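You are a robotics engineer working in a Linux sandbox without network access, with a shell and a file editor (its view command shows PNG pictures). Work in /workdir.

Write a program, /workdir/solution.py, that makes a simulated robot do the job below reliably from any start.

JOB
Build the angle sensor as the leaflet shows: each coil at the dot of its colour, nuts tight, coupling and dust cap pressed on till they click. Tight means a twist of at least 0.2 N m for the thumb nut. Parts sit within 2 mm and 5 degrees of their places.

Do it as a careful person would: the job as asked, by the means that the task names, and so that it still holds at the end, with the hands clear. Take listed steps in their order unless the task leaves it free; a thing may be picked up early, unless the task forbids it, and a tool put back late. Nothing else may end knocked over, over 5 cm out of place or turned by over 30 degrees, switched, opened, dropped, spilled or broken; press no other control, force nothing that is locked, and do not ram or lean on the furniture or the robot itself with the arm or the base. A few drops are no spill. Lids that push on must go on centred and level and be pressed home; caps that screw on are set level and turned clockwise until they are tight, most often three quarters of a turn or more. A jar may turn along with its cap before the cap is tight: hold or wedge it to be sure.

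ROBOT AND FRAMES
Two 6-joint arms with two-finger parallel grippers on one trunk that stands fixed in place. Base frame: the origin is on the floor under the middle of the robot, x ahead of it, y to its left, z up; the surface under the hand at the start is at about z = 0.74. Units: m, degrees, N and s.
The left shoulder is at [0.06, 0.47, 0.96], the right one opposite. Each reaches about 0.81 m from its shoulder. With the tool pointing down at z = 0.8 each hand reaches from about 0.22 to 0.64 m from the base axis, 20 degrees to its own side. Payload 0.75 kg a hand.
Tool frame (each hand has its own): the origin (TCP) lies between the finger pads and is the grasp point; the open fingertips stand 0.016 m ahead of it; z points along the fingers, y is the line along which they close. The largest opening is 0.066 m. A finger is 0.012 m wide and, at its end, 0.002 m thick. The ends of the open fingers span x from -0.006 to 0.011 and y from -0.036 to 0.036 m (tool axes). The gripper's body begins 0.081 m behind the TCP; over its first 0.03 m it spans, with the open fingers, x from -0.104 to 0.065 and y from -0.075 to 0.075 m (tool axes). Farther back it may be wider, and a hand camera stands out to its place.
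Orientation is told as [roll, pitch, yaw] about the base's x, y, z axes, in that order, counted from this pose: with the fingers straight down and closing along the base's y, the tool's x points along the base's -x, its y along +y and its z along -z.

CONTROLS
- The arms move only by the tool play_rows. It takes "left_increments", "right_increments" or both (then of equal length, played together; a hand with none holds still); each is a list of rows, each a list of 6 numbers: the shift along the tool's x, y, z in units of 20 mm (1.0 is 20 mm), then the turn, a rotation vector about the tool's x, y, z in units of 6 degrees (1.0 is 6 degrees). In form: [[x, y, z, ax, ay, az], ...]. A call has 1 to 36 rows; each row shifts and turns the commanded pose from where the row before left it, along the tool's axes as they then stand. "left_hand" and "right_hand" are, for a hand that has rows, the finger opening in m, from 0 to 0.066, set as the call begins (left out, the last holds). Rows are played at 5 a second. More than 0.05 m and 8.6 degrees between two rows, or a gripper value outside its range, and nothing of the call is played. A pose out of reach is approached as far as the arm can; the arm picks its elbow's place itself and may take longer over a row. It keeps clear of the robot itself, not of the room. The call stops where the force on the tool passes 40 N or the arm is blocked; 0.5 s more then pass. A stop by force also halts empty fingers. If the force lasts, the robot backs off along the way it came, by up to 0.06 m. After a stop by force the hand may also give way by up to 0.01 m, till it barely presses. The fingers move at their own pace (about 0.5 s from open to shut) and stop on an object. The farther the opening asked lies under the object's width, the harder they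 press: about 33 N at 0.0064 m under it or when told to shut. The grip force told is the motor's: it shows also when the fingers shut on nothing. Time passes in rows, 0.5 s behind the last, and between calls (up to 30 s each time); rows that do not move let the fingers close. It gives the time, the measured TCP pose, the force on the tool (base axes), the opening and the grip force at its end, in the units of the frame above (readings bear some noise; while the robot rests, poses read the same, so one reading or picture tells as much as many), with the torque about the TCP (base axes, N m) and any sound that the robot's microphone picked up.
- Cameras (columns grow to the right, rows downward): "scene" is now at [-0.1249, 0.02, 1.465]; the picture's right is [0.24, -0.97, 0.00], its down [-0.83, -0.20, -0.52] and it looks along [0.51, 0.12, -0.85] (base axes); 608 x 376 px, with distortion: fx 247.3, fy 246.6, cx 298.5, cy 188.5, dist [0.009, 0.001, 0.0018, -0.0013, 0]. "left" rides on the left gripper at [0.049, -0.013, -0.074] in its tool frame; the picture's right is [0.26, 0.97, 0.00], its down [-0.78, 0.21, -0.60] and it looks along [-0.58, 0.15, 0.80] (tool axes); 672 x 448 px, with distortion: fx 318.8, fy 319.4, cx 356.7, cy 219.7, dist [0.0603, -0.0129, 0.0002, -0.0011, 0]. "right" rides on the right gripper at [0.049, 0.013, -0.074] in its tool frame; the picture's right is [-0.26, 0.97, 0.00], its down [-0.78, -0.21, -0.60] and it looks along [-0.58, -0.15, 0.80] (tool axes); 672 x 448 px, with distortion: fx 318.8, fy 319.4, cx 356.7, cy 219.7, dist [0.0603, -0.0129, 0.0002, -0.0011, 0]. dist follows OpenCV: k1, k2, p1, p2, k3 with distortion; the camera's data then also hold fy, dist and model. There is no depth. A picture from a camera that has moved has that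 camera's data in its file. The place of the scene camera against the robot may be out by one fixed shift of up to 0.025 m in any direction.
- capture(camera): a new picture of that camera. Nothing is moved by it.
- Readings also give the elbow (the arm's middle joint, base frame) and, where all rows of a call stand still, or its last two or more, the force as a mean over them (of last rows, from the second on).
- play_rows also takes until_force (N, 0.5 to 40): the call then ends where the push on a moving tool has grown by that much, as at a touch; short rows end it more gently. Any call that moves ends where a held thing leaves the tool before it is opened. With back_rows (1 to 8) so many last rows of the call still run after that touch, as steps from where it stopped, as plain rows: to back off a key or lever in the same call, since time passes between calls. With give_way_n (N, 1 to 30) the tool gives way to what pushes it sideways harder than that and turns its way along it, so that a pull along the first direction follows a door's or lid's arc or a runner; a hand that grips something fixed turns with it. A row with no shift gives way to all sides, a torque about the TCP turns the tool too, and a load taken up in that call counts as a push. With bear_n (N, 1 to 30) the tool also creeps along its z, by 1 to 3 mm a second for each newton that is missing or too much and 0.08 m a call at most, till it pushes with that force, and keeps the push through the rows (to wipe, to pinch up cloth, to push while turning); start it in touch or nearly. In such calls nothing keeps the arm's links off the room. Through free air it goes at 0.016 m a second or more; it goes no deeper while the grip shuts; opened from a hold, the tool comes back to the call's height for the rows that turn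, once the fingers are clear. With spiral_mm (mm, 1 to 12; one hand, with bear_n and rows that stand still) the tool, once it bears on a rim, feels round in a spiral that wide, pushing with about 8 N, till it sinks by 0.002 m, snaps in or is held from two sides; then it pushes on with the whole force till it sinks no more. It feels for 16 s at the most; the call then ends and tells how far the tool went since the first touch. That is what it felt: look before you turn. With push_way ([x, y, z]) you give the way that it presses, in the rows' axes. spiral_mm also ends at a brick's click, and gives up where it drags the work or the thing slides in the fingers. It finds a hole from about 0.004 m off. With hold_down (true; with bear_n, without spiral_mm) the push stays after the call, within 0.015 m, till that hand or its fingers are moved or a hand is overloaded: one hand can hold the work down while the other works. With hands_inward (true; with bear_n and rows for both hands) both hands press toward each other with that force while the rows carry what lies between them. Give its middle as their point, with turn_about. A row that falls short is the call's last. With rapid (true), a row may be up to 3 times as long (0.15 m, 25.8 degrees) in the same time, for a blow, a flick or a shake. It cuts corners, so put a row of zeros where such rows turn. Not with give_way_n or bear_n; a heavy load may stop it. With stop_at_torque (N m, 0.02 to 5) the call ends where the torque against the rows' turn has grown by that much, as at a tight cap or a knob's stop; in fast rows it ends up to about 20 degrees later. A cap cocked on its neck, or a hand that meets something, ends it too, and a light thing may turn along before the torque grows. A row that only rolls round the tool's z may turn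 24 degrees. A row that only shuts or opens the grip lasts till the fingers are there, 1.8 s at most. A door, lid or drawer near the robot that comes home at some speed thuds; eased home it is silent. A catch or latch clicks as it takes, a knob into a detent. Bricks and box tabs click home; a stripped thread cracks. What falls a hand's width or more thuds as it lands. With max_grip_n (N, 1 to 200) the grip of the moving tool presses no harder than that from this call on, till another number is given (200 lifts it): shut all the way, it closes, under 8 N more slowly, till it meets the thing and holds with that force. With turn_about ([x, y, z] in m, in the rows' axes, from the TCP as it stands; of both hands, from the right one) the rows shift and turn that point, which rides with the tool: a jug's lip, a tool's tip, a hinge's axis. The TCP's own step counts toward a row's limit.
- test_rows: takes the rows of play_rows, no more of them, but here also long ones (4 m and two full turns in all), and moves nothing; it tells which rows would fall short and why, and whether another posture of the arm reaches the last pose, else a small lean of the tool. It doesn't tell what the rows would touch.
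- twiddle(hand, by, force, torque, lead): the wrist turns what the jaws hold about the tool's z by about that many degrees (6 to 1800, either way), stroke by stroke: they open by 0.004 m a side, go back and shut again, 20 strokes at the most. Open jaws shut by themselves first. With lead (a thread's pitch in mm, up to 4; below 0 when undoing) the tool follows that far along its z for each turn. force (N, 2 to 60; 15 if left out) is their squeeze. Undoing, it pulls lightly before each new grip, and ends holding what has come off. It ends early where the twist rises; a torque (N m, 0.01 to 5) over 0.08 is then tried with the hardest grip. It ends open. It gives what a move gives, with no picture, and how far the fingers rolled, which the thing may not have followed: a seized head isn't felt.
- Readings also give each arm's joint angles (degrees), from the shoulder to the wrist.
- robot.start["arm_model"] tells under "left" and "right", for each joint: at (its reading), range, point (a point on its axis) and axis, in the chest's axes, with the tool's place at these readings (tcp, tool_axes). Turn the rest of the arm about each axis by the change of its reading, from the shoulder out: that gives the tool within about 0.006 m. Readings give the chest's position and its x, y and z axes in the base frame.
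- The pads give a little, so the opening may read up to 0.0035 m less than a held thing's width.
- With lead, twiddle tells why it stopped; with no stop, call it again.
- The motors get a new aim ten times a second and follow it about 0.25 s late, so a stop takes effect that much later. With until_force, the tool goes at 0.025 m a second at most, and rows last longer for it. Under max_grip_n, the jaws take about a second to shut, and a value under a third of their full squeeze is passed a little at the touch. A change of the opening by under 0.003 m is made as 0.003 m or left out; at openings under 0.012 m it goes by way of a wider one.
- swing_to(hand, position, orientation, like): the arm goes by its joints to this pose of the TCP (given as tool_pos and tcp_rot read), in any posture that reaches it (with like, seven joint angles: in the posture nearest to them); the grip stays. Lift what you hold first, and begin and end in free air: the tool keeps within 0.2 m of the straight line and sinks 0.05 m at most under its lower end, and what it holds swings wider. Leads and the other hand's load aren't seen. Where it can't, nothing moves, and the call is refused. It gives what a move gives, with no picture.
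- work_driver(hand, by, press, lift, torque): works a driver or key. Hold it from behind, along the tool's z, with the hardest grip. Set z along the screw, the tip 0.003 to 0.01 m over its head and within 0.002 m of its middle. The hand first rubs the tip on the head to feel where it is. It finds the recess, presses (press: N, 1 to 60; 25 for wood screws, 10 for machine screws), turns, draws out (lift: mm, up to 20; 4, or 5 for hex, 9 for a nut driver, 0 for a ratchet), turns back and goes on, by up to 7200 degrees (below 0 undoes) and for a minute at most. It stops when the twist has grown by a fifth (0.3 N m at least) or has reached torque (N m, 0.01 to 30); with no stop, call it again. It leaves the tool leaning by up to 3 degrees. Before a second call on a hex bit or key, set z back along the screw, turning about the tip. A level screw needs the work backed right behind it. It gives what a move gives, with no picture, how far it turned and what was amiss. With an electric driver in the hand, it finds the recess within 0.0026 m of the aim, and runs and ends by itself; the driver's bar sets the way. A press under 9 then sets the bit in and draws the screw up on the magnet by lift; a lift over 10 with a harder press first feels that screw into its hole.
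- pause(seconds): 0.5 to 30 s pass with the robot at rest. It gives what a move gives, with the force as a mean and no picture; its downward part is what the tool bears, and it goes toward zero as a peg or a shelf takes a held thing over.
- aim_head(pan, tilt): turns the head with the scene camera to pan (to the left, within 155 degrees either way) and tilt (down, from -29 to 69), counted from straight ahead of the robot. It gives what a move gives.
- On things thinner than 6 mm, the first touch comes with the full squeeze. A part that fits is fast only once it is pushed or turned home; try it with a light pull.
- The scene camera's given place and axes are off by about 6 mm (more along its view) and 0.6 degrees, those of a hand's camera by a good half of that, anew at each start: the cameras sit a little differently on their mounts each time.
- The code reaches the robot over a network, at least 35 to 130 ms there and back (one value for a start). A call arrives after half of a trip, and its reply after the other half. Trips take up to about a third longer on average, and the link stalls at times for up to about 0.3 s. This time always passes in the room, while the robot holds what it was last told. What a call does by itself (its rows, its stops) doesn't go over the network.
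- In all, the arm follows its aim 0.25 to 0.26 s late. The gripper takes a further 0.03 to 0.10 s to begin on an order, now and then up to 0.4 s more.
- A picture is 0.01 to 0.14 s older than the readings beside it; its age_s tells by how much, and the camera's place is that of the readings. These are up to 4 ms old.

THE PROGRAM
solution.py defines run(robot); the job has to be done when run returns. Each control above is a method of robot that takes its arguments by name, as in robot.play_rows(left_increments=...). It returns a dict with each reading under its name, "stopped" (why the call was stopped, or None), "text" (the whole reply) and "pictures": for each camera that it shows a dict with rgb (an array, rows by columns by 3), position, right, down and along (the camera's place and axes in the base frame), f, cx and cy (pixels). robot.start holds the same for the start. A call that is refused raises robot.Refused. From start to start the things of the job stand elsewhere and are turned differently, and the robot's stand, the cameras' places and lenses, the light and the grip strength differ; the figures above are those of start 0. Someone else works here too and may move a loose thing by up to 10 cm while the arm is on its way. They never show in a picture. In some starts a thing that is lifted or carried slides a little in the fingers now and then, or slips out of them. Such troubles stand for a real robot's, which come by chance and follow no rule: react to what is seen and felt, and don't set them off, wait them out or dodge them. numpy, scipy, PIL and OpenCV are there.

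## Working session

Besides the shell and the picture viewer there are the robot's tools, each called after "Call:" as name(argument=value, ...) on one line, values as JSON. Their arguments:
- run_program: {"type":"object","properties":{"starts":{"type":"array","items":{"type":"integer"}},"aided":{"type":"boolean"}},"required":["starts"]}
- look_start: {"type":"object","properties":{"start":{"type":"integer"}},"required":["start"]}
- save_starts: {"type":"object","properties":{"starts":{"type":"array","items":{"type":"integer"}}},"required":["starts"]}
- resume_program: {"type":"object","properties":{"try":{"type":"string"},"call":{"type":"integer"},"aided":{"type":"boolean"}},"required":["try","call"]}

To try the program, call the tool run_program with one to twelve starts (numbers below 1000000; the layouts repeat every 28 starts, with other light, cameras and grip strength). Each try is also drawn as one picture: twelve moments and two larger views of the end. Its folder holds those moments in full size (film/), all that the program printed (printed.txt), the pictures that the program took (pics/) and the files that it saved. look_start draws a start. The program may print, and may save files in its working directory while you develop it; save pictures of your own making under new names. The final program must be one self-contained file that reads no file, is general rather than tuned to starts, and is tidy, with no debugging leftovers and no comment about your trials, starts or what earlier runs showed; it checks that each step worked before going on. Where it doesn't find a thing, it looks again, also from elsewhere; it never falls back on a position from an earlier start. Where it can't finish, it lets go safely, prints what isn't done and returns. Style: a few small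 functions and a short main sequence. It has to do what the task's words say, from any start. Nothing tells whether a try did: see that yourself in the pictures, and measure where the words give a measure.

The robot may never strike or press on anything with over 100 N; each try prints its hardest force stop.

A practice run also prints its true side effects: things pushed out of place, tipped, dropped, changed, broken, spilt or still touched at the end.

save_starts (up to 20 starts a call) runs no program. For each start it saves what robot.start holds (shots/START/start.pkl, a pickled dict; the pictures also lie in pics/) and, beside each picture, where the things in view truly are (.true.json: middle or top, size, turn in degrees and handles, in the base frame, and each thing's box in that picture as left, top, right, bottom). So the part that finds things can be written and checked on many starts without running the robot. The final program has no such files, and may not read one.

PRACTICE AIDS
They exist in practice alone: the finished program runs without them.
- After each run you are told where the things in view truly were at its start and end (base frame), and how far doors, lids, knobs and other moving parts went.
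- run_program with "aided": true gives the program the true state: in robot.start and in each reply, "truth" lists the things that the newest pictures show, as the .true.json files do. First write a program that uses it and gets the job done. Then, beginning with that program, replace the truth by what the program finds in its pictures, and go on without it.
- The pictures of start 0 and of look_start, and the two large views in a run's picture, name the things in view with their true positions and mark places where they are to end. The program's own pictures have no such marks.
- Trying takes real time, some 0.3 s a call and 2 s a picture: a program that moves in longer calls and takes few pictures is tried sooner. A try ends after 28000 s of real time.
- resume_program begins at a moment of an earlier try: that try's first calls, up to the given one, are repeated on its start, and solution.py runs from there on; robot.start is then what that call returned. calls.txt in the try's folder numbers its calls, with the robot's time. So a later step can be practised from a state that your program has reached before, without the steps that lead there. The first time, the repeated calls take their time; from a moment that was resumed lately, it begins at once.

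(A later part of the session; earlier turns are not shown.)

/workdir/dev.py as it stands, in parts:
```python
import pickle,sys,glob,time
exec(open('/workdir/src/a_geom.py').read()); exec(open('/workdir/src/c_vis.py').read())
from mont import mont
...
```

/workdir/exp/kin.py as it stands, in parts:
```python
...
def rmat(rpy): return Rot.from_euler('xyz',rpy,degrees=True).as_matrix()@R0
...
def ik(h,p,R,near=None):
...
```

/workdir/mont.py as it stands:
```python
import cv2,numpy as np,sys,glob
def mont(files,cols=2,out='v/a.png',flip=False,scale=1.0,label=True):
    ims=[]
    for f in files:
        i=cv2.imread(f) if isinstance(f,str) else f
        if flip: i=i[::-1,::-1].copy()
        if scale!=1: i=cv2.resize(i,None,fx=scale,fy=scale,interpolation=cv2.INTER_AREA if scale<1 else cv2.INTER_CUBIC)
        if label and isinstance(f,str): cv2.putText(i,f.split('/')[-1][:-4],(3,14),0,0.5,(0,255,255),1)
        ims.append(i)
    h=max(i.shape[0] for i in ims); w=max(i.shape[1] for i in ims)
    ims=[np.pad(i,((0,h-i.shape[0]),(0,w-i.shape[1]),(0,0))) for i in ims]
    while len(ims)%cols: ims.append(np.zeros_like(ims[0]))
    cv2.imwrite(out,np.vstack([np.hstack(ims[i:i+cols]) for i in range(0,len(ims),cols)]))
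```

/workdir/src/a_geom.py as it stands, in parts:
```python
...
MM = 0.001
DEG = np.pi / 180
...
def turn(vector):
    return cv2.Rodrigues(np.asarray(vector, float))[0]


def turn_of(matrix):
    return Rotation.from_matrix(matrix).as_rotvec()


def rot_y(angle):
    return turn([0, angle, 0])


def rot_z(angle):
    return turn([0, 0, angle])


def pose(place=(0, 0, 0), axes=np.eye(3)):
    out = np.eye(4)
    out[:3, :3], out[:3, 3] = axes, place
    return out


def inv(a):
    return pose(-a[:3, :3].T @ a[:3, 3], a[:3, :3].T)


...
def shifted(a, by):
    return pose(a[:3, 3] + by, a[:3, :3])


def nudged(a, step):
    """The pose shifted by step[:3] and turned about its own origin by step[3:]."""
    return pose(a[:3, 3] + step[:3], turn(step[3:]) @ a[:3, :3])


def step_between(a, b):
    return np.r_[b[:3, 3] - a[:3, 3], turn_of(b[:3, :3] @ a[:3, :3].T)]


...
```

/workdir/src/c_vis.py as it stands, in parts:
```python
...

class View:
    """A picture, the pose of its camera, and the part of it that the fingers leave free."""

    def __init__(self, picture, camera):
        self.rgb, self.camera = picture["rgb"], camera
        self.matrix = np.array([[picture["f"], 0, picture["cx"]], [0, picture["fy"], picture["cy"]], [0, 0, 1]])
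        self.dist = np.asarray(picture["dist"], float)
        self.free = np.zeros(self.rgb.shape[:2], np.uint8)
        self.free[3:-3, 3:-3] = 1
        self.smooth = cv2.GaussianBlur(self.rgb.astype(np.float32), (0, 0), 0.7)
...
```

View /workdir/v/a.png

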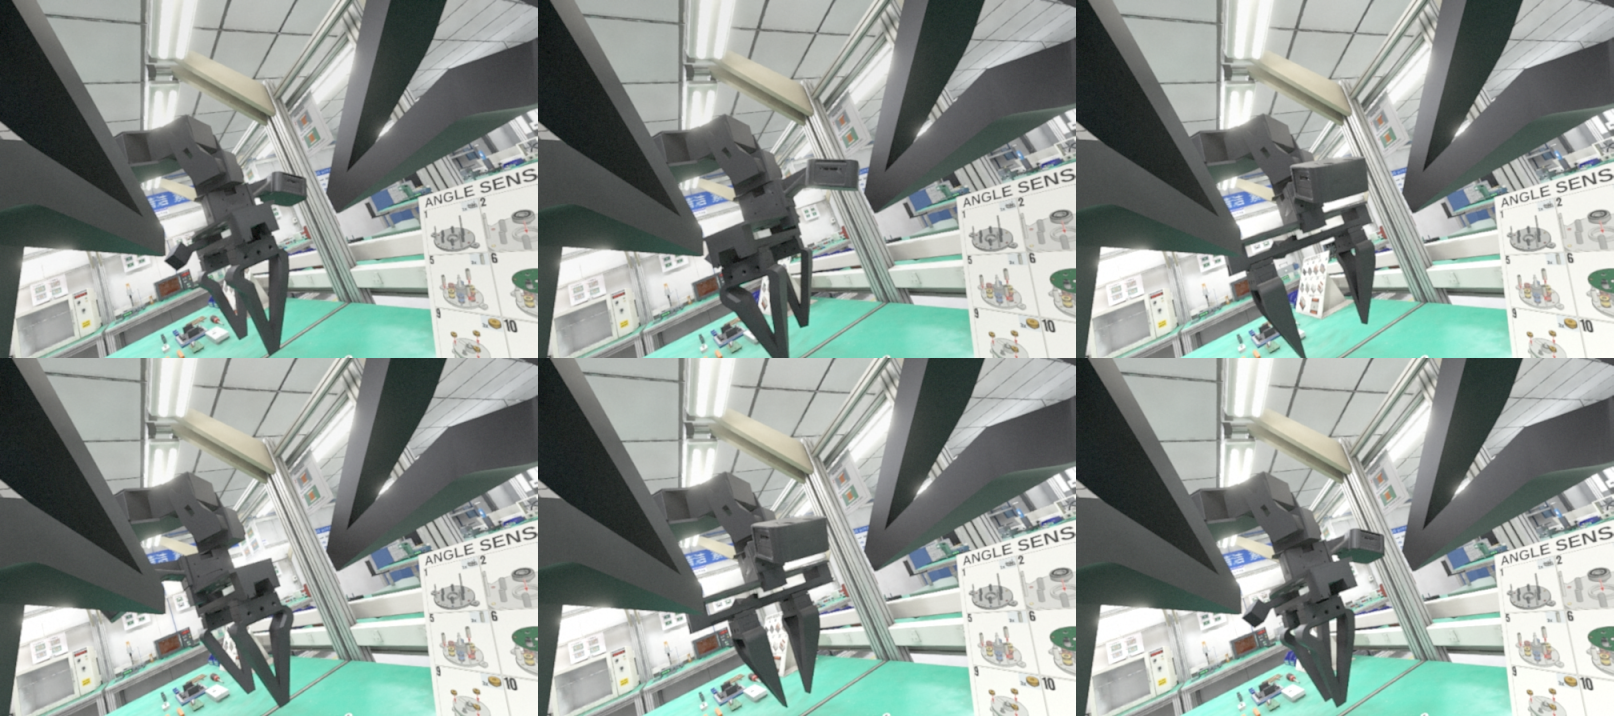

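```bash
cd /workdir && cat > src/b_arm.py <<'E'


# ---------------------------------------------------------------- the arms

SIDES = {"left": -1, "right": 1}
DOWN = np.diag([-1.0, 1.0, -1.0])
UPPER_ARM, UPPER_ARM_BEND, FOREARM, HAND = np.hypot(0.0595, 0.3), np.arctan2(0.0595, 0.3), 0.3, 0.1997
JOINT_LOW = np.array([-75, -98, 28, -169, 10, -169]) * DEG
JOINT_HIGH = np.array([125, 68, 170, 169, 121, 169]) * DEG
FRICTION = np.array([0.23, 0.62, 0.46, 0.15, 0.15, 0.31]) * DEG
ROW_UNITS = np.array([20 * MM] * 3 + [6 * DEG] * 3)


def shoulder(side):
    return np.array([0.06, -0.47 * side, 0.96])


def tool_pose(side, q):
    heading = rot_z(side * q[0])
    reach = UPPER_ARM * rot_y(q[1] + UPPER_ARM_BEND)[:, 2] + FOREARM * rot_y(q[1] + q[2])[:, 2]
    axes = heading @ rot_y(q[1] + q[2]) @ rot_z(side * q[3]) @ rot_y(q[4]) @ rot_z(side * q[5])
    return pose(shoulder(side) + heading @ reach + HAND * axes[:, 2], axes)


def joints_for(side, tool):
    """Joint angles for a tool pose or a stack of them; a pose out of reach gives a straight elbow."""
    wrist = tool[..., :3, 3] - HAND * tool[..., :3, 2] - shoulder(side)
    heading = np.arctan2(wrist[..., 1], wrist[..., 0])
    out, up = np.hypot(wrist[..., 0], wrist[..., 1]), wrist[..., 2]
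    bend = np.arccos(np.clip((out ** 2 + up ** 2 - UPPER_ARM ** 2 - FOREARM ** 2) / (2 * UPPER_ARM * FOREARM), -1, 1))
    lean = np.arctan2(out, up) - np.arctan2(FOREARM * np.sin(bend), UPPER_ARM + FOREARM * np.cos(bend))
    forearm = Rotation.from_euler("ZY", np.stack([heading, lean + bend], -1)).as_matrix()
    m = np.swapaxes(forearm, -1, -2) @ tool[..., :3, :3]
    return np.stack([side * heading, lean - UPPER_ARM_BEND, bend + UPPER_ARM_BEND,
                     side * np.arctan2(m[..., 1, 2], m[..., 0, 2]), np.arccos(np.clip(m[..., 2, 2], -1, 1)),
                     side * np.arctan2(m[..., 2, 1], -m[..., 2, 0])], -1)


def jacobian(side, q):
    tool = tool_pose(side, q)
    return np.array([step_between(tool, tool_pose(side, q + step)) for step in 1e-5 * np.eye(6)]).T / 1e-5


def sag(side, q):
    """How far the joints give under the weight of the arm."""
    lever = -jacobian(side, q)[2]
    upper, fore = lever[1] - lever[2], FOREARM * np.sin(q[1] + q[2])
    hand = lever[2] - fore
    return np.array([0, 3 * upper + 2.1 * fore + 0.5 * hand, 1.9 * fore + hand, 3.3 * lever[3], 1.6 * lever[4], 0]) * DEG


def line_between(a, b, stride, swing=7 * DEG):
    """Poses along the straight way from a to b, b included."""
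    step = step_between(a, b)
    count = max(1, int(np.ceil(max(np.linalg.norm(step[:3]) / stride, np.linalg.norm(step[3:]) / swing) - 0.05)))
    return [nudged(a, step * (k + 1) / count) for k in range(count)]


class Arm:
    """One arm. Poses are true ones: the joints' offsets, sag and friction are allowed for here."""

    def __init__(self, robot, name):
        self.robot, self.name, self.side = robot, name, SIDES[name]
        self.offsets, self.bias, self.way = np.zeros(6), np.zeros(6), np.zeros(6)
        self.take(robot.start)
        self.goal, self.command = self.joints, self.reading
        self.nominal_mount = self.mount = inv(self.reading) @ camera_pose(robot.start["pictures"][name])

    def take(self, reply):
        self.reply = reply
        axes = Rotation.from_euler("xyz", reply[self.name + "_tcp_rot"], degrees=True).as_matrix() @ DOWN
        self.reading = pose(reply[self.name + "_tool_pos"], axes)
        self.width = reply[self.name + "_width"]

    @property
    def joints(self):
        return joints_for(self.side, self.reading) + self.offsets

    @property
    def tool(self):
        return tool_pose(self.side, self.joints)

    def room(self, tools):
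        """The least room that any joint has left in these poses."""
        q = joints_for(self.side, tools) - self.offsets
        return np.minimum(q - JOINT_LOW, JOINT_HIGH - q).min(-1)

    def aim(self, tool):
        """The pose to command next so that the tool comes to this one."""
        q = joints_for(self.side, tool)
        self.way = np.clip(self.way + (q - self.goal) / (0.04 * DEG), -1, 1)
        self.goal = q
        q = q - self.offsets - sag(self.side, q) - self.bias + FRICTION * self.way
        return tool_pose(self.side, np.clip(q, JOINT_LOW - 4 * DEG, JOINT_HIGH + 4 * DEG))

    def rows_to(self, command):
        rows = []
        for stop in line_between(self.command, command, 45 * MM, 8 * DEG):
            step = inv(self.command) @ stop
            row = np.round(np.r_[step[:3, 3], turn_of(step[:3, :3])] / ROW_UNITS, 2)
            self.command = self.command @ pose((row * ROW_UNITS)[:3], turn((row * ROW_UNITS)[3:]))
            rows.append(row.tolist())
        return rows

    def play(self, rows, opening=None, **options):
        if opening is not None:
            options[self.name + "_hand"] = float(np.clip(opening, 0, 0.066))
        for first in range(0, len(rows), 36):
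            self.take(self.robot.play_rows(**{self.name + "_increments": rows[first:first + 36]}, **options))
            if self.reply["stopped"]:
                break
        return self.reply

    def follow(self, tools, **options):
        return self.play([row for tool in tools for row in self.rows_to(self.aim(tool))], **options)

    def learn(self):
        """After a move through free air, takes what is left of the error as the joints' bias."""
        self.bias = np.clip(self.bias + self.joints - self.goal, -2 * DEG, 2 * DEG)
        self.goal = self.joints

    def move(self, tool, stride=20 * MM, **options):
        return self.follow(line_between(tool_pose(self.side, self.goal), tool, stride), **options)

    def swing(self, tool):
        self.bias[:] = 0
        command = self.aim(tool)
        self.take(self.robot.swing_to(
            hand=self.name, position=command[:3, 3].tolist(),
            orientation=Rotation.from_matrix(command[:3, :3] @ DOWN).as_euler("xyz", degrees=True).tolist(),
            like=np.insert(joints_for(self.side, command) / DEG, 2, 0).tolist()))
        self.command = command

    def grip(self, opening, **options):
        return self.play([[0] * 6], opening, **options)

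    def look(self):
        picture = self.robot.capture(camera=self.name)["pictures"][self.name]
        read = joints_for(self.side, camera_pose(picture) @ inv(self.nominal_mount))
        view = View(picture, tool_pose(self.side, read + self.offsets) @ self.mount)
        view.read_joints = read
        return view
E
python - <<'E'
s=open('/workdir/src/c_vis.py').read()
s=s.replace('''class View:
''','''def camera_pose(picture):
    axes = np.stack([picture["right"], picture["down"], picture["along"]], 1)
    return pose(picture["position"], turn(turn_of(axes)))


class View:
''')
open('/workdir/src/c_vis.py','w').write(s)
E
cat > exp/e4.py <<'E'
import pickle
def run(robot):
    log=[];rng=np.random.default_rng(int(robot.start['left_tool_pos'][0]*1e4))
    A={h:Arm(robot,h) for h in SIDES}
    for a in A.values(): a.swing(pose([0.3,-0.42*a.side,1.02],DOWN))
    def rec(a,tag,T):
        log.append(dict(h=a.name,tag=tag,T=T,q=a.joints,cmd=joints_for(a.side,a.command),way=a.way.copy(),bias=a.bias.copy(),r={k:v for k,v in a.reply.items() if k not in('pictures',)}))
    for h,a in A.items():
        n=0
        while n<8:
            p=np.array([rng.uniform(.35,.58),-a.side*rng.uniform(-.05,.35),.88]);d=p-shoulder(a.side)
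            T=pose(p,rot_z(np.arctan2(d[1],d[0])+rng.uniform(-40,40)*DEG)@rot_y(-rng.uniform(0,40)*DEG)@DOWN)
            if min(a.room(T),a.room(shifted(T,[0,0,.05])),a.room(shifted(T,[0,0,-.02])))<0: continue
            n+=1;U=shifted(T,[0,0,.05])
            if n==1: a.swing(U)
            else: a.move(U,40*MM)
            rec(a,'far',U);a.learn()
            a.move(T,10*MM);rec(a,'down',T);a.learn()
            for k in range(5): a.move(T);rec(a,'s%d'%k,T);a.learn()
            for k in range(5):
                T=shifted(T,[0,0,-.003]);a.move(T,1.5*MM if n%2 else 3*MM);rec(a,'d%d'%k,T);a.learn()
            a.move(U);a.learn()
        a.swing(pose([0.3,-0.42*a.side,1.02],DOWN))
    pickle.dump(log,open('log.pkl','wb'))
E
cat src/a_geom.py src/c_vis.py src/b_arm.py exp/e4.py > solution.py
python - <<'E'
exec(open('/workdir/solution.py').read())
q=np.array([.5,.3,1.2,.4,1.,-.7])
for s in(-1,1): print(joints_for(s,tool_pose(s,q)),joints_for(s,np.array([tool_pose(s,q)]*2)).shape,sag(s,q)/DEG)
E
```

```text
[ 0.5  0.3  1.2  0.4  1.  -0.7] (2, 6) [ 0.          1.12420959  0.68714807 -0.21540879  0.17762896  0.        ]
[ 0.5  0.3  1.2  0.4  1.  -0.7] (2, 6) [ 0.          1.12420959  0.68714807 -0.21540879  0.17762896  0.        ]
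```

Call:
run_program(starts=[0,1,2])

```text
start 0: the program ran to its end; ended at 226 s after 212 calls; force stops 0; side effects: none; picture: runs/009_start0/film.png
truly, at the start (base frame, m): coil middle [0.328, 0.26, 0.759], turned 67.0 degrees; coil middle [0.262, 0.366, 0.753], turned -124.0 degrees; coil middle [0.266, 0.177, 0.759], turned -90.0 degrees; coil middle [0.418, 0.148, 0.753], turned 80.0 degrees; coil middle [0.247, 0.225, 0.753], turned 107.0 degrees; coil middle [0.317, 0.411, 0.753], turned -1.0 degrees; ball bearing middle [0.517, -0.137, 0.745], turned -89.0 degrees; ball bearing middle [0.573, -0.11, 0.745], turned 113.0 degrees; magnet shaft middle [0.578, 0.025, 0.779], turned -77.0 degrees; spacer middle [0.544, 0.114, 0.759], turned -112.0 degrees; spacer middle [0.472, -0.169, 0.759], turned 136.0 degrees; spacer middle [0.612, 0.326, 0.759], turned 155.0 degrees; round circuit board middle [0.302, -0.296, 0.763], turned -155.0 degrees; end plate middle [0.491, -0.318, 0.751], turned 96.0 degrees; thumb nut middle [0.273, 0.082, 0.747], turned -62.0 degrees; thumb nut middle [0.241, 0.006, 0.747], turned -85.0 degrees
truly, at the end (base frame, m): coil middle [0.328, 0.26, 0.759], turned 67.0 degrees; coil middle [0.262, 0.366, 0.753], turned -124.0 degrees; coil middle [0.266, 0.177, 0.759], turned -90.0 degrees; coil middle [0.418, 0.148, 0.753], turned 80.0 degrees; coil middle [0.247, 0.225, 0.753], turned 107.0 degrees; coil middle [0.317, 0.411, 0.753], turned -1.0 degrees; ball bearing middle [0.517, -0.137, 0.745], turned -89.0 degrees; ball bearing middle [0.573, -0.11, 0.745], turned 113.0 degrees; magnet shaft middle [0.578, 0.025, 0.779], turned -77.0 degrees; spacer middle [0.544, 0.114, 0.759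], turned -112.0 degrees; spacer middle [0.472, -0.169, 0.759], turned 136.0 degrees; spacer middle [0.612, 0.326, 0.759], turned 155.0 degrees; round circuit board middle [0.302, -0.296, 0.763], turned -155.0 degrees; end plate middle [0.491, -0.318, 0.751], turned 96.0 degrees; thumb nut middle [0.273, 0.082, 0.747], turned -62.0 degrees; thumb nut middle [0.241, 0.006, 0.747], turned -85.0 degrees

start 1: the program ran to its end; ended at 237 s after 212 calls; force stops 0; side effects: none; picture: runs/009_start1/film.png
truly, at the start (base frame, m): coil middle [0.369, 0.243, 0.759], turned -94.0 degrees; coil middle [0.464, 0.355, 0.753], turned 166.0 degrees; coil middle [0.313, 0.199, 0.759], turned -102.0 degrees; coil middle [0.474, 0.163, 0.753], turned 158.0 degrees; coil middle [0.312, 0.278, 0.759], turned 95.0 degrees; coil middle [0.296, 0.423, 0.753], turned 149.0 degrees; ball bearing middle [0.224, 0.002, 0.745], turned 36.0 degrees; ball bearing middle [0.456, -0.387, 0.745], turned 57.0 degrees; magnet shaft middle [0.437, 0.312, 0.759], turned 94.0 degrees; spacer middle [0.397, 0.156, 0.759], turned 80.0 degrees; spacer middle [0.545, 0.126, 0.759], turned 67.0 degrees; spacer middle [0.629, 0.275, 0.759], turned 45.0 degrees; round circuit board middle [0.325, -0.333, 0.763], turned -150.0 degrees; end plate middle [0.517, -0.258, 0.751], turned -91.0 degrees; thumb nut middle [0.295, 0.107, 0.747], turned -100.0 degrees; thumb nut middle [0.292, 0.004, 0.747], turned -148.0 degrees
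truly, at the end (base frame, m): coil middle [0.369, 0.243, 0.759], turned -94.0 degrees; coil middle [0.464, 0.355, 0.753], turned 166.0 degrees; coil middle [0.313, 0.199, 0.759], turned -102.0 degrees; coil middle [0.474, 0.163, 0.753], turned 158.0 degrees; coil middle [0.312, 0.278, 0.759], turned 95.0 degrees; coil middle [0.296, 0.423, 0.753], turned 149.0 degrees; ball bearing middle [0.224, 0.002, 0.745], turned 36.0 degrees; ball bearing middle [0.456, -0.387, 0.745], turned 57.0 degrees; magnet shaft middle [0.437, 0.312, 0.759], turned 94.0 degrees; spacer middle [0.397, 0.156, 0.759], turned 80.0 degrees; spacer middle [0.545, 0.126, 0.759], turned 67.0 degrees; spacer middle [0.629, 0.275, 0.759], turned 45.0 degrees; round circuit board middle [0.325, -0.333, 0.763], turned -150.0 degrees; end plate middle [0.517, -0.258, 0.751], turned -91.0 degrees; thumb nut middle [0.295, 0.107, 0.747], turned -100.0 degrees; thumb nut middle [0.292, 0.004, 0.747], turned -148.0 degrees

start 2: the program ran to its end; ended at 250 s after 212 calls; force stops 0; side effects: none; picture: runs/009_start2/film.png
truly, at the start (base frame, m): coil middle [0.45, 0.333, 0.752], turned -90.0 degrees; coil middle [0.496, 0.448, 0.753], turned -54.0 degrees; coil middle [0.34, 0.238, 0.759], turned -90.0 degrees; coil middle [0.377, 0.244, 0.759], turned -71.0 degrees; coil middle [0.314, 0.31, 0.759], turned 28.0 degrees; coil middle [0.493, 0.399, 0.753], turned -61.0 degrees; ball bearing middle [0.604, 0.064, 0.745], turned 75.0 degrees; ball bearing middle [0.6, -0.013, 0.745], turned 75.0 degrees; magnet shaft middle [0.722, 0.37, 0.779], turned 130.0 degrees; spacer middle [0.58, 0.374, 0.759], turned -53.0 degrees; spacer middle [0.58, -0.128, 0.759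], turned 119.0 degrees; spacer middle [0.518, -0.095, 0.759], turned -29.0 degrees; round circuit board middle [0.332, -0.315, 0.76], turned 32.0 degrees; end plate middle [0.55, -0.262, 0.751], turned -169.0 degrees; thumb nut middle [0.344, 0.107, 0.747], turned -111.0 degrees; thumb nut middle [0.34, 0.028, 0.747], turned 175.0 degrees
truly, at the end (base frame, m): coil middle [0.45, 0.333, 0.752], turned -90.0 degrees; coil middle [0.496, 0.448, 0.753], turned -54.0 degrees; coil middle [0.34, 0.238, 0.759], turned -90.0 degrees; coil middle [0.377, 0.244, 0.759], turned -71.0 degrees; coil middle [0.314, 0.31, 0.759], turned 28.0 degrees; coil middle [0.493, 0.399, 0.753], turned -61.0 degrees; ball bearing middle [0.604, 0.064, 0.745], turned 75.0 degrees; ball bearing middle [0.6, -0.013, 0.745], turned 75.0 degrees; magnet shaft middle [0.722, 0.37, 0.779], turned 130.0 degrees; spacer middle [0.58, 0.374, 0.759], turned -53.0 degrees; spacer middle [0.58, -0.128, 0.759], turned 119.0 degrees; spacer middle [0.518, -0.095, 0.759], turned -29.0 degrees; round circuit board middle [0.332, -0.315, 0.76], turned 32.0 degrees; end plate middle [0.55, -0.262, 0.751], turned -169.0 degrees; thumb nut middle [0.344, 0.107, 0.747], turned -111.0 degrees; thumb nut middle [0.34, 0.028, 0.747], turned 175.0 degrees
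```

```bash
cd /workdir && cat > dev2.py <<'E'
import re
s=open('/workdir/dev.py').read()
E
sed -i "s#^exec(open('/workdir/src/a_geom.py').read()); exec(open('/workdir/src/c_vis.py').read())#for _f in sorted(glob.glob('/workdir/src/*.py')): exec(compile(open(_f).read(),_f,'exec'))#" dev.py; rm dev2.py
mv src/c_vis.py src/b_vis.py; mv src/b_arm.py src/c_arm.py
cat > t14.py <<'E'
from dev import *
R={}
for f in sorted(glob.glob(sys.argv[1]+'*/log.pkl')):
    log=pickle.load(open(f,'rb'))
    for i,l in enumerate(log):
        s=SIDES[l['h']];e=step_between(l['T'],tool_pose(s,l['q']))*np.r_[[1000]*3,[57.3]*3];eq=(l['q']-joints_for(s,l['T']))/DEG
        R.setdefault(l['tag'],[]).append(np.r_[np.hypot(*e[:2]),e[2],np.linalg.norm(e[3:]),eq])
        if 'start0' in f and 12<=i<36: print(l['tag'],e[:3],eq,l['way'].round(1),l['bias']/DEG)
for k,v in R.items():
    v=np.array(v);print(k,'lat med/90',np.percentile(v[:,0],[50,90]),np.sqrt((v[:,1:]**2).mean(0)))
E
python t14.py runs/009
```

```text
far [-0.6   2.79  1.7 ] [-0.11 -0.8   1.14 -0.05 -0.38  0.21] [-1.  1. -1. -1.  1. -1.] [ 0.07  0.15 -0.14 -0.16  0.16 -0.09]
down [ 1.9  -2.31  2.5 ] [-0.05  0.23 -0.82  0.13  0.03 -0.06] [ 1.  1.  1. -1. -1.  1.] [-0.04 -0.64  1.   -0.21 -0.22  0.12]
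s0 [ 0.3   0.09 -1.1 ] [-0.06  0.2  -0.21  0.15  0.13 -0.06] [ 1. -1.  1. -1. -1.  1.] [-0.09 -0.41  0.19 -0.09 -0.19  0.07]
s1 [ 0.1   0.09 -1.4 ] [-0.05  0.16 -0.08  0.16  0.01 -0.12] [ 1. -1.  1. -1. -1.  1.] [-0.15 -0.21 -0.03  0.07 -0.05  0.01]
s2 [-0.7  -0.41 -1.5 ] [ 0.06  0.19 -0.11  0.09  0.1  -0.06] [ 1. -1.  1. -1. -1.  1.] [-0.2  -0.05 -0.11  0.23 -0.04 -0.11]
s3 [-0.2   0.09 -1.7 ] [ 0.07  0.06  0.26 -0.31 -0.27  0.17] [-0.5 -1.   1.  -1.  -1.   1. ] [-0.14  0.13 -0.22  0.32  0.06 -0.17]
s4 [-1.   -0.31  0.2 ] [ 0.07 -0.01 -0.08  0.16  0.21 -0.24] [-1. -1. -1.  1.  1. -1.] [-0.07  0.2   0.04  0.01 -0.21 -0.01]
d0 [-0.1   0.39  0.7 ] [ 0.06 -0.18  0.28 -0.34 -0.13  0.28] [-1.  1.  1. -1. -1.  1.] [-0.    0.19 -0.04  0.17  0.   -0.25]
d1 [-0.7   0.19  1.3 ] [ 0.05 -0.23  0.19 -0.03  0.04  0.05] [-1.   1.  -0.3  1.  -1.  -0.8] [ 0.06  0.01  0.24 -0.17 -0.13  0.03]
d2 [1.5  1.19 0.7 ] [-0.16  0.06 -0.29  0.05  0.34 -0.07] [-1.   1.   0.4 -1.  -1.   1. ] [ 0.11 -0.23  0.43 -0.2  -0.08  0.08]
d3 [ 0.8  -1.51  2.4 ] [-0.05 -0.18 -0.03  0.12 -0.43 -0.01] [ 1.  1.  1. -1. -1.  1.] [-0.05 -0.16  0.15 -0.15  0.25  0.01]
d4 [-1.6  -0.71  0.3 ] [ 0.2  -0.08  0.1  -0.14  0.08  0.17] [ 1.   1.   1.  -1.   0.5  1. ] [-0.09 -0.34  0.12 -0.03 -0.18 -0.  ]
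far [3.11 2.82 3.9 ] [-0.55 -0.2  -0.38  0.32  0.16 -0.23] [-1.  1. -1.  1.  1. -1.] [ 0.03 -0.14  0.64 -0.23 -0.27  0.1 ]
down [-1.69 -3.78  1.2 ] [ 0.46 -0.09 -0.06 -0.07 -0.08  0.35] [ 1.  1.  1. -1. -1.  1.] [-0.52 -0.34  0.26  0.09 -0.11 -0.13]
s0 [-1.49  0.12 -2.3 ] [ 0.11  0.22  0.04 -0.1   0.24  0.11] [-1.   1.   1.   0.9  0.9 -1. ] [-0.06 -0.43  0.2   0.02 -0.19  0.23]
s1 [ 0.01  0.12 -2.2 ] [-0.03  0.23  0.01  0.06 -0.09 -0.57] [-1.  -1.   0.1  1.  -1.  -1. ] [ 0.05 -0.21  0.24 -0.07  0.05  0.34]
s2 [-0.59  0.92 -1.7 ] [-0.07  0.14  0.06  0.08  0.15  0.18] [-0.2 -1.  -0.2 -0.5  1.   1. ] [ 0.02  0.02  0.25 -0.01 -0.04 -0.23]
s3 [ 2.91 -1.18  2.8 ] [ 0.   -0.09 -0.35 -0.19 -0.38 -0.07] [ 1. -1. -1. -1. -1. -1.] [-0.06  0.17  0.31  0.07  0.11 -0.05]
s4 [-1.49 -0.38  1.1 ] [ 0.07 -0.11 -0.02  0.15  0.36  0.4 ] [1.  1.  1.  1.  1.  0.9] [-0.05  0.07 -0.04 -0.13 -0.27 -0.13]
d0 [ 0.11 -0.48  1.1 ] [ 0.1  -0.23  0.21 -0.18 -0.29  0.03] [-0.8  1.   1.  -1.  -1.  -1. ] [ 0.02 -0.04 -0.06  0.02  0.1   0.28]
d1 [-0.19  0.32 -0.9 ] [-0.08  0.16 -0.12  0.17  0.19 -0.15] [-1.  1.  1.  1. -1. -1.] [ 0.12 -0.27  0.15 -0.17 -0.19  0.3 ]
d2 [ 0.21  1.02 -0.2 ] [-0.04  0.    0.03 -0.19  0.07 -0.01] [ 0.9  1.   1.  -1.  -1.   1. ] [ 0.04 -0.11  0.03  0.   -0.    0.15]
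d3 [ 0.31 -0.58  1.6 ] [ 0.01 -0.09 -0.14  0.07  0.08 -0.04] [ 1.  1.  1.  1. -1.  1.] [ 0.   -0.11  0.06 -0.18  0.07  0.15]
d4 [ 0.11 -0.58  0.1 ] [ 0.03 -0.11  0.2   0.05 -0.34 -0.11] [ 0.8  1.   1.  -0.8 -1.   1. ] [ 0.01 -0.2  -0.08 -0.11  0.14  0.11]
far lat med/90 [2.06 3.56] [2.33 0.41 0.22 0.49 0.61 0.3  0.38 0.33]
down lat med/90 [1.43 3.47] [1.9  0.38 0.16 0.31 0.5  0.31 0.37 0.34]
s0 lat med/90 [1.12 2.12] [1.55 0.45 0.12 0.18 0.33 0.39 0.35 0.5 ]
s1 lat med/90 [0.97 1.63] [1.94 0.43 0.08 0.18 0.25 0.36 0.34 0.44]
s2 lat med/90 [1.1  2.01] [1.71 0.41 0.1  0.13 0.26 0.32 0.35 0.39]
s3 lat med/90 [1.13 1.82] [1.2  0.4  0.1  0.13 0.25 0.42 0.25 0.45]
s4 lat med/90 [1.06 1.63] [1.52 0.39 0.09 0.16 0.32 0.4  0.31 0.44]
d0 lat med/90 [0.98 1.47] [1.9  0.4  0.08 0.19 0.25 0.38 0.25 0.45]
d1 lat med/90 [0.83 1.66] [1.29 0.36 0.09 0.17 0.22 0.27 0.25 0.34]
d2 lat med/90 [1.   1.87] [1.41 0.42 0.09 0.16 0.23 0.36 0.32 0.44]
d3 lat med/90 [0.79 1.67] [1.15 0.38 0.07 0.15 0.27 0.4  0.28 0.44]
d4 lat med/90 [0.86 1.63] [1.14 0.38 0.07 0.12 0.22 0.39 0.26 0.45]
```

```bash
cd /workdir && cat > t15.py <<'E'
from dev import *
log=pickle.load(open('runs/009_start0/log.pkl','rb'))
for j in (1,2,3,4,5):
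    print('joint',j+1)
    o=[]
    for i in range(13,48):
        l,p=log[i],log[i-1];s=SIDES[l['h']]
        if l['tag'] in('far',): o.append('\n');continue
        o.append('%+.2f>%+.2f(%+.2f)'%((l['cmd']-p['cmd'])[j]/DEG,(l['q']-p['q'])[j]/DEG,(l['q']-l['cmd']-sag(s,l['q']))[j]/DEG))
    print(' '.join(o))
log=pickle.load(open('runs/006_start0/log.pkl','rb'))
sys.path.insert(0,'exp');import kin
for j in range(6):
    L=[l for l in log if l[0]==j][16:]
    q0=L[10][1][j]
    print(j+1,' '.join('%.2f>%.2f'%((l[1][j]-q0)/DEG,(kin.ik('left',l[2]['left_tool_pos'],kin.rmat(l[2]['left_tcp_rot']))[j]-q0)/DEG) for l in L))
E
python t15.py
```

```text
joint 2
+3.20>+3.43(-1.04) -1.49>-0.04(+0.42) -0.18>-0.04(+0.56) -0.18>+0.03(+0.76) -0.17>-0.12(+0.81) -0.08>-0.07(+0.81) +1.46>+0.02(-0.62) +0.36>+0.14(-0.84) +0.48>+0.50(-0.82) +0.11>-0.04(-0.96) +0.38>+0.30(-1.04) 
 +2.28>+2.18(-1.04) +0.11>+0.31(-0.84) -1.50>+0.01(+0.66) -0.22>-0.09(+0.80) -0.10>-0.24(+0.66) +1.32>-0.02(-0.68) +0.25>+0.06(-0.87) +0.43>+0.56(-0.74) +0.01>+0.03(-0.73) +0.19>+0.09(-0.83) +0.27>+0.17(-0.93) 
 +1.71>+1.77(-1.10) -1.04>-0.03(-0.09) -0.31>+0.01(+0.23) -0.04>-0.01(+0.26) -0.05>+0.05(+0.35) -0.09>-0.07(+0.38) +1.43>+0.21(-0.84) +0.02>+0.23(-0.63) -0.96>-0.07(+0.26) +1.07>+0.15(-0.66) +0.15>+0.10(-0.72)
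joint 3
+5.02>+3.31(-0.27) +0.84>+0.61(-0.51) +0.18>+0.13(-0.56) +0.13>-0.03(-0.72) +0.06>+0.37(-0.40) -1.14>-0.34(+0.40) +1.18>+0.59(-0.19) -0.60>+0.14(+0.55) +0.24>-0.26(+0.06) +0.87>+0.47(-0.35) +0.21>+0.33(-0.22) 
 +7.24>+6.29(-0.27) +0.05>+0.10(-0.21) -0.40>-0.03(+0.16) -0.15>+0.05(+0.36) -0.55>-0.41(+0.50) +1.30>+0.33(-0.47) +0.36>+0.50(-0.33) +0.04>-0.05(-0.42) +0.39>+0.41(-0.39) +0.22>+0.08(-0.53) +0.42>+0.59(-0.36) 
 +7.93>+6.66(-0.06) +0.37>+0.16(-0.27) +0.19>+0.13(-0.33) +0.04>+0.60(+0.23) -1.40>-0.78(+0.85) +1.15>+0.24(-0.06) +0.21>+0.09(-0.17) +0.58>+0.06(-0.70) +0.92>+1.35(-0.26) -1.22>-0.24(+0.73) +1.25>+0.08(-0.45)
joint 4
-1.73>-1.62(+0.03) -0.16>+0.03(+0.22) -0.15>+0.01(+0.39) -0.18>-0.08(+0.49) -0.12>-0.40(+0.20) +0.65>+0.48(+0.03) -0.56>-0.63(-0.03) +0.48>+0.19(-0.32) -0.32>-0.04(-0.03) -0.21>-0.05(+0.13) -0.25>-0.39(-0.01) 
 -0.65>-0.42(+0.17) +0.38>-0.02(-0.23) +0.06>+0.16(-0.14) -0.26>+0.02(+0.14) -0.16>-0.27(+0.03) +0.49>+0.34(-0.12) -0.44>-0.33(-0.02) +0.47>+0.35(-0.14) -0.47>-0.36(-0.03) +0.49>+0.25(-0.26) -0.35>-0.02(+0.07) 
 -0.39>-0.08(+0.22) -0.02>-0.04(+0.20) +0.08>-0.07(+0.05) +0.36>+0.41(+0.10) -0.63>-0.51(+0.21) +0.49>+0.05(-0.24) +0.16>+0.12(-0.27) +0.03>+0.10(-0.20) -0.39>-0.19(+0.01) +0.42>+0.19(-0.22) -0.44>-0.15(+0.07)
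joint 5
-6.97>-6.65(-0.02) -0.03>+0.10(+0.11) -0.14>-0.12(+0.13) -0.05>+0.09(+0.27) -0.02>-0.37(-0.08) +0.50>+0.48(-0.09) -0.82>-0.72(+0.00) -0.32>-0.22(+0.10) -0.32>-0.08(+0.34) -0.80>-1.15(-0.01) +0.34>+0.14(-0.21) 
 -8.45>-8.27(-0.04) +0.37>+0.31(-0.10) -0.58>-0.33(+0.15) +0.42>+0.24(-0.03) -0.36>-0.52(-0.20) +0.66>+0.74(-0.11) -1.19>-1.10(-0.03) -0.14>+0.03(+0.14) -0.60>-0.56(+0.18) -0.51>-0.43(+0.26) -0.54>-0.85(-0.05) 
 -8.67>-8.84(-0.22) +0.49>+0.97(+0.27) -1.08>-1.24(+0.11) +0.77>+0.31(-0.35) +0.08>+0.23(-0.20) -0.34>-0.47(-0.33) -0.02>+0.30(-0.02) -0.84>-0.19(+0.63) -1.15>-1.87(-0.09) +0.70>+0.29(-0.50) -0.74>+0.03(+0.27)
joint 6
+3.90>+3.21(-0.21) +0.12>-0.00(-0.33) +0.01>-0.06(-0.40) +0.12>+0.05(-0.47) +0.12>+0.23(-0.36) -0.82>-0.41(+0.06) +1.04>+0.73(-0.25) -0.53>-0.02(+0.25) +0.60>+0.09(-0.26) +0.34>+0.27(-0.33) +0.22>+0.40(-0.15) 
 +0.95>+0.66(-0.08) -0.98>-0.24(+0.66) -0.07>-0.69(+0.05) +1.14>+0.75(-0.34) -0.77>-0.25(+0.17) +0.67>+0.48(-0.02) -1.02>-0.37(+0.63) -0.03>-0.17(+0.48) +0.77>+0.15(-0.14) +0.03>-0.03(-0.20) +0.06>-0.07(-0.33) 
 +1.06>+0.31(-0.52) +0.06>+0.18(-0.40) -0.63>-0.11(+0.12) +0.22>-0.05(-0.15) +0.44>+0.08(-0.51) +0.05>+0.55(-0.01) -1.19>-0.82(+0.36) +0.91>+0.36(-0.19) -0.69>-0.04(+0.46) -0.07>+0.01(+0.54) +0.01>-0.54(-0.00)
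1 0.25>0.37 0.50>0.34 0.75>0.56 1.00>0.85 1.50>1.04 1.25>1.04 1.00>1.04 0.75>0.90 0.50>0.60 0.25>0.38 0.00>0.10 -0.25>-0.09 -0.75>-0.54 -0.50>-0.54 -0.25>-0.54 0.00>-0.23
2 0.25>1.03 0.50>1.03 0.75>1.17 1.00>1.19 1.50>1.77 1.25>1.76 1.00>1.75 0.75>1.74 0.50>1.65 0.25>1.55 0.00>1.16 -0.25>1.13 -0.75>0.61 -0.50>0.61 -0.25>0.66 0.00>0.61
3 0.25>0.20 0.50>0.58 0.75>0.98 1.00>0.95 1.50>1.49 1.25>1.52 1.00>1.49 0.75>1.50 0.50>0.94 0.25>0.88 0.00>0.87 -0.25>0.18 -0.75>0.06 -0.50>0.06 -0.25>0.06 0.00>0.09
4 0.50>0.36 1.00>0.57 1.50>1.28 2.00>1.74 3.00>2.72 2.50>2.74 2.00>2.38 1.50>1.70 1.00>1.20 0.50>0.36 0.00>0.39 -0.50>0.03 -1.50>-1.58 -1.00>-0.95 -0.50>-0.89 0.00>0.03
5 0.50>0.19 1.00>1.21 1.50>1.56 2.00>2.04 3.00>3.28 2.50>3.02 2.00>2.61 1.50>1.62 1.00>1.54 0.50>0.37 0.00>-0.08 -0.50>-0.47 -1.50>-1.53 -1.00>-1.44 -0.50>-0.63 0.00>-0.17
6 0.50>0.15 1.00>0.50 1.50>0.99 2.00>1.15 3.00>2.41 2.50>2.76 2.00>2.19 1.50>1.57 1.00>1.66 0.50>1.38 0.00>-0.05 -0.50>-0.09 -1.50>-0.90 -1.00>-1.10 -0.50>-0.45 0.00>-0.41
```

```bash
cd /workdir && cat t11.py | head -60; python - <<'E'
from dev import *
log=[l for l in pickle.load(open('runs/007_start0/log.pkl','rb')) if l['tag']=='finger']
print([l['r'][l['h']+'_width'] for l in log])
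g=[(255*(l['pic']['rgb'][...,::-1]/255.)**0.45).astype(np.uint8) for l in log]
mont([g[i] for i in (5,1,4,11,7,10)],3,scale=0.85)
E
```

```text
from dev import *
sys.path.insert(0,'exp')
from kin import rmat
log=[l for l in pickle.load(open('runs/007_start0/log.pkl','rb')) if l['tag']=='finger']
G=dict(xa=-1.5,ya=0.3,za=15,xa1=-8,ya1=0,xb=9,yb=0.3,zb=13.5,xc=9,yc=2,zc=14,xc1=18,yc1=12)
def fingers(g,w):
    L=[]
    for s in(1,-1):
        P=lambda x,y,z:np.array([x,s*(y+w*500),z])*MM
        a=P(g['xa'],g['ya'],g['za']);b=P(g['xb'],g['yb'],g['zb']);c=P(g['xc'],g['yc'],g['zc'])
        a1=P(g['xa1'],g['ya1'],-40);c1=P(g['xc1'],g['yc1'],-15)
        L+=[(a,(a+a1)/2),((a+a1)/2,a1),(a,(a+b)/2),((a+b)/2,b),(c,(c+c1)/2),((c+c1)/2,c1)]
    return Shape([tube(1,200,201,edges='')],[],L)
if __name__=='__main__':
  obs=[]
  for s in range(30):
    d=pickle.load(open(f'shots/{s}/start.pkl','rb'))
    for h in('left','right'):
        m=d['arm_model'][h];T=pose(np.array(m['tcp'])+[0,0,.96],np.array(m['tool_axes']).T);M=inv(T)@campose(d['pictures'][h])
        obs.append([View(d['pictures'][h],M),pose(),h])
  for h in('left','right'):
    Ms=[o[0].camera for o in obs if o[2]==h];M=pose(np.mean([m[:3,3] for m in Ms],0),Rotation.from_matrix([m[:3,:3] for m in Ms]).mean().as_matrix())
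    print(h,M[:3,3]*1000,np.round(turn_of(M[:3,:3]),5).tolist())
    for o in obs:
        if o[2]==h:o[0].camera=M
  sp=spread_of(2,0.4)
  for it in range(3):
    S=fingers(G,.066);O=[]
    for v,T,h in obs:
        f=search_shape(v,S,pose(),sp,reach=30,reaches=(12,8,6,4,3,2,1.5));O.append([v,f.pose,f.score])
    print(np.round([o[2] for o in O],2))
    O=[o[:2] for o in O if o[2]>np.median([o[2] for o in O])*0.8]
    m=np.array([step_between(pose(),o[1]) for o in O])*np.r_[[1000]*3,[57.3]*3];print(m.mean(0),m.std(0))
    import dev
    from scipy.optimize import least_squares
    pts=[]
    for v,T in O:
        e=visible_edges(v,S,T);off,w=find_edges(v,e,3);pts.append((v,e.index,e.pixels+off[:,None]*e.normals,e.normals,np.sqrt(w),edge_gains(v,e,np.zeros(3))))
    K=list(G);sg=np.sqrt(np.diag(sp))
    def res(x):
        S2=fingers(dict(zip(K,x)),.066);o=[]
        P=S2.points if len(S2.points)==len(S.points) else None
        for (v,idx,px,n,w,J),(v,T) in zip(pts,O):
            r=((px-v.pixels(carry(T,P[idx])))*n).sum(1);t0=step_between(pose(),T);w=w/np.sqrt(1+(r/3)**2)
            A=np.vstack([J*w[:,None],np.diag(1/sg)]);b=np.r_[r*w,-t0/sg];o.append(b-A@np.linalg.lstsq(A,b,rcond=None)[0])
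        return np.concatenate(o+[(x-[G[k] for k in K])/2])
    x=np.array([G[k] for k in K],float);r0=res(x);J=np.array([(res(x+1e-4*e)-r0)/1e-4 for e in np.eye(len(K))]).T;x-=np.linalg.lstsq(J,r0,rcond=None)[0]
    G=dict(zip(K,x));print({k:round(float(v),2) for k,v in G.items()})
  S=fingers(G,.066);ims=[]
  for i in(0,1,8,15):
    v=obs[i][0];f=search_shape(v,S,pose(),sp,reach=30,reaches=(12,8,6,4,3,2,1.5));ims.append(draw(v,[(S,f.pose)],s=2)[150:650,250:1150])
  mont(ims,2)
[0.0451, 0.0299, 0.02, 0.0121, 0.0, 0.066, 0.0451, 0.0299, 0.02, 0.0121, 0.0, 0.066]
```

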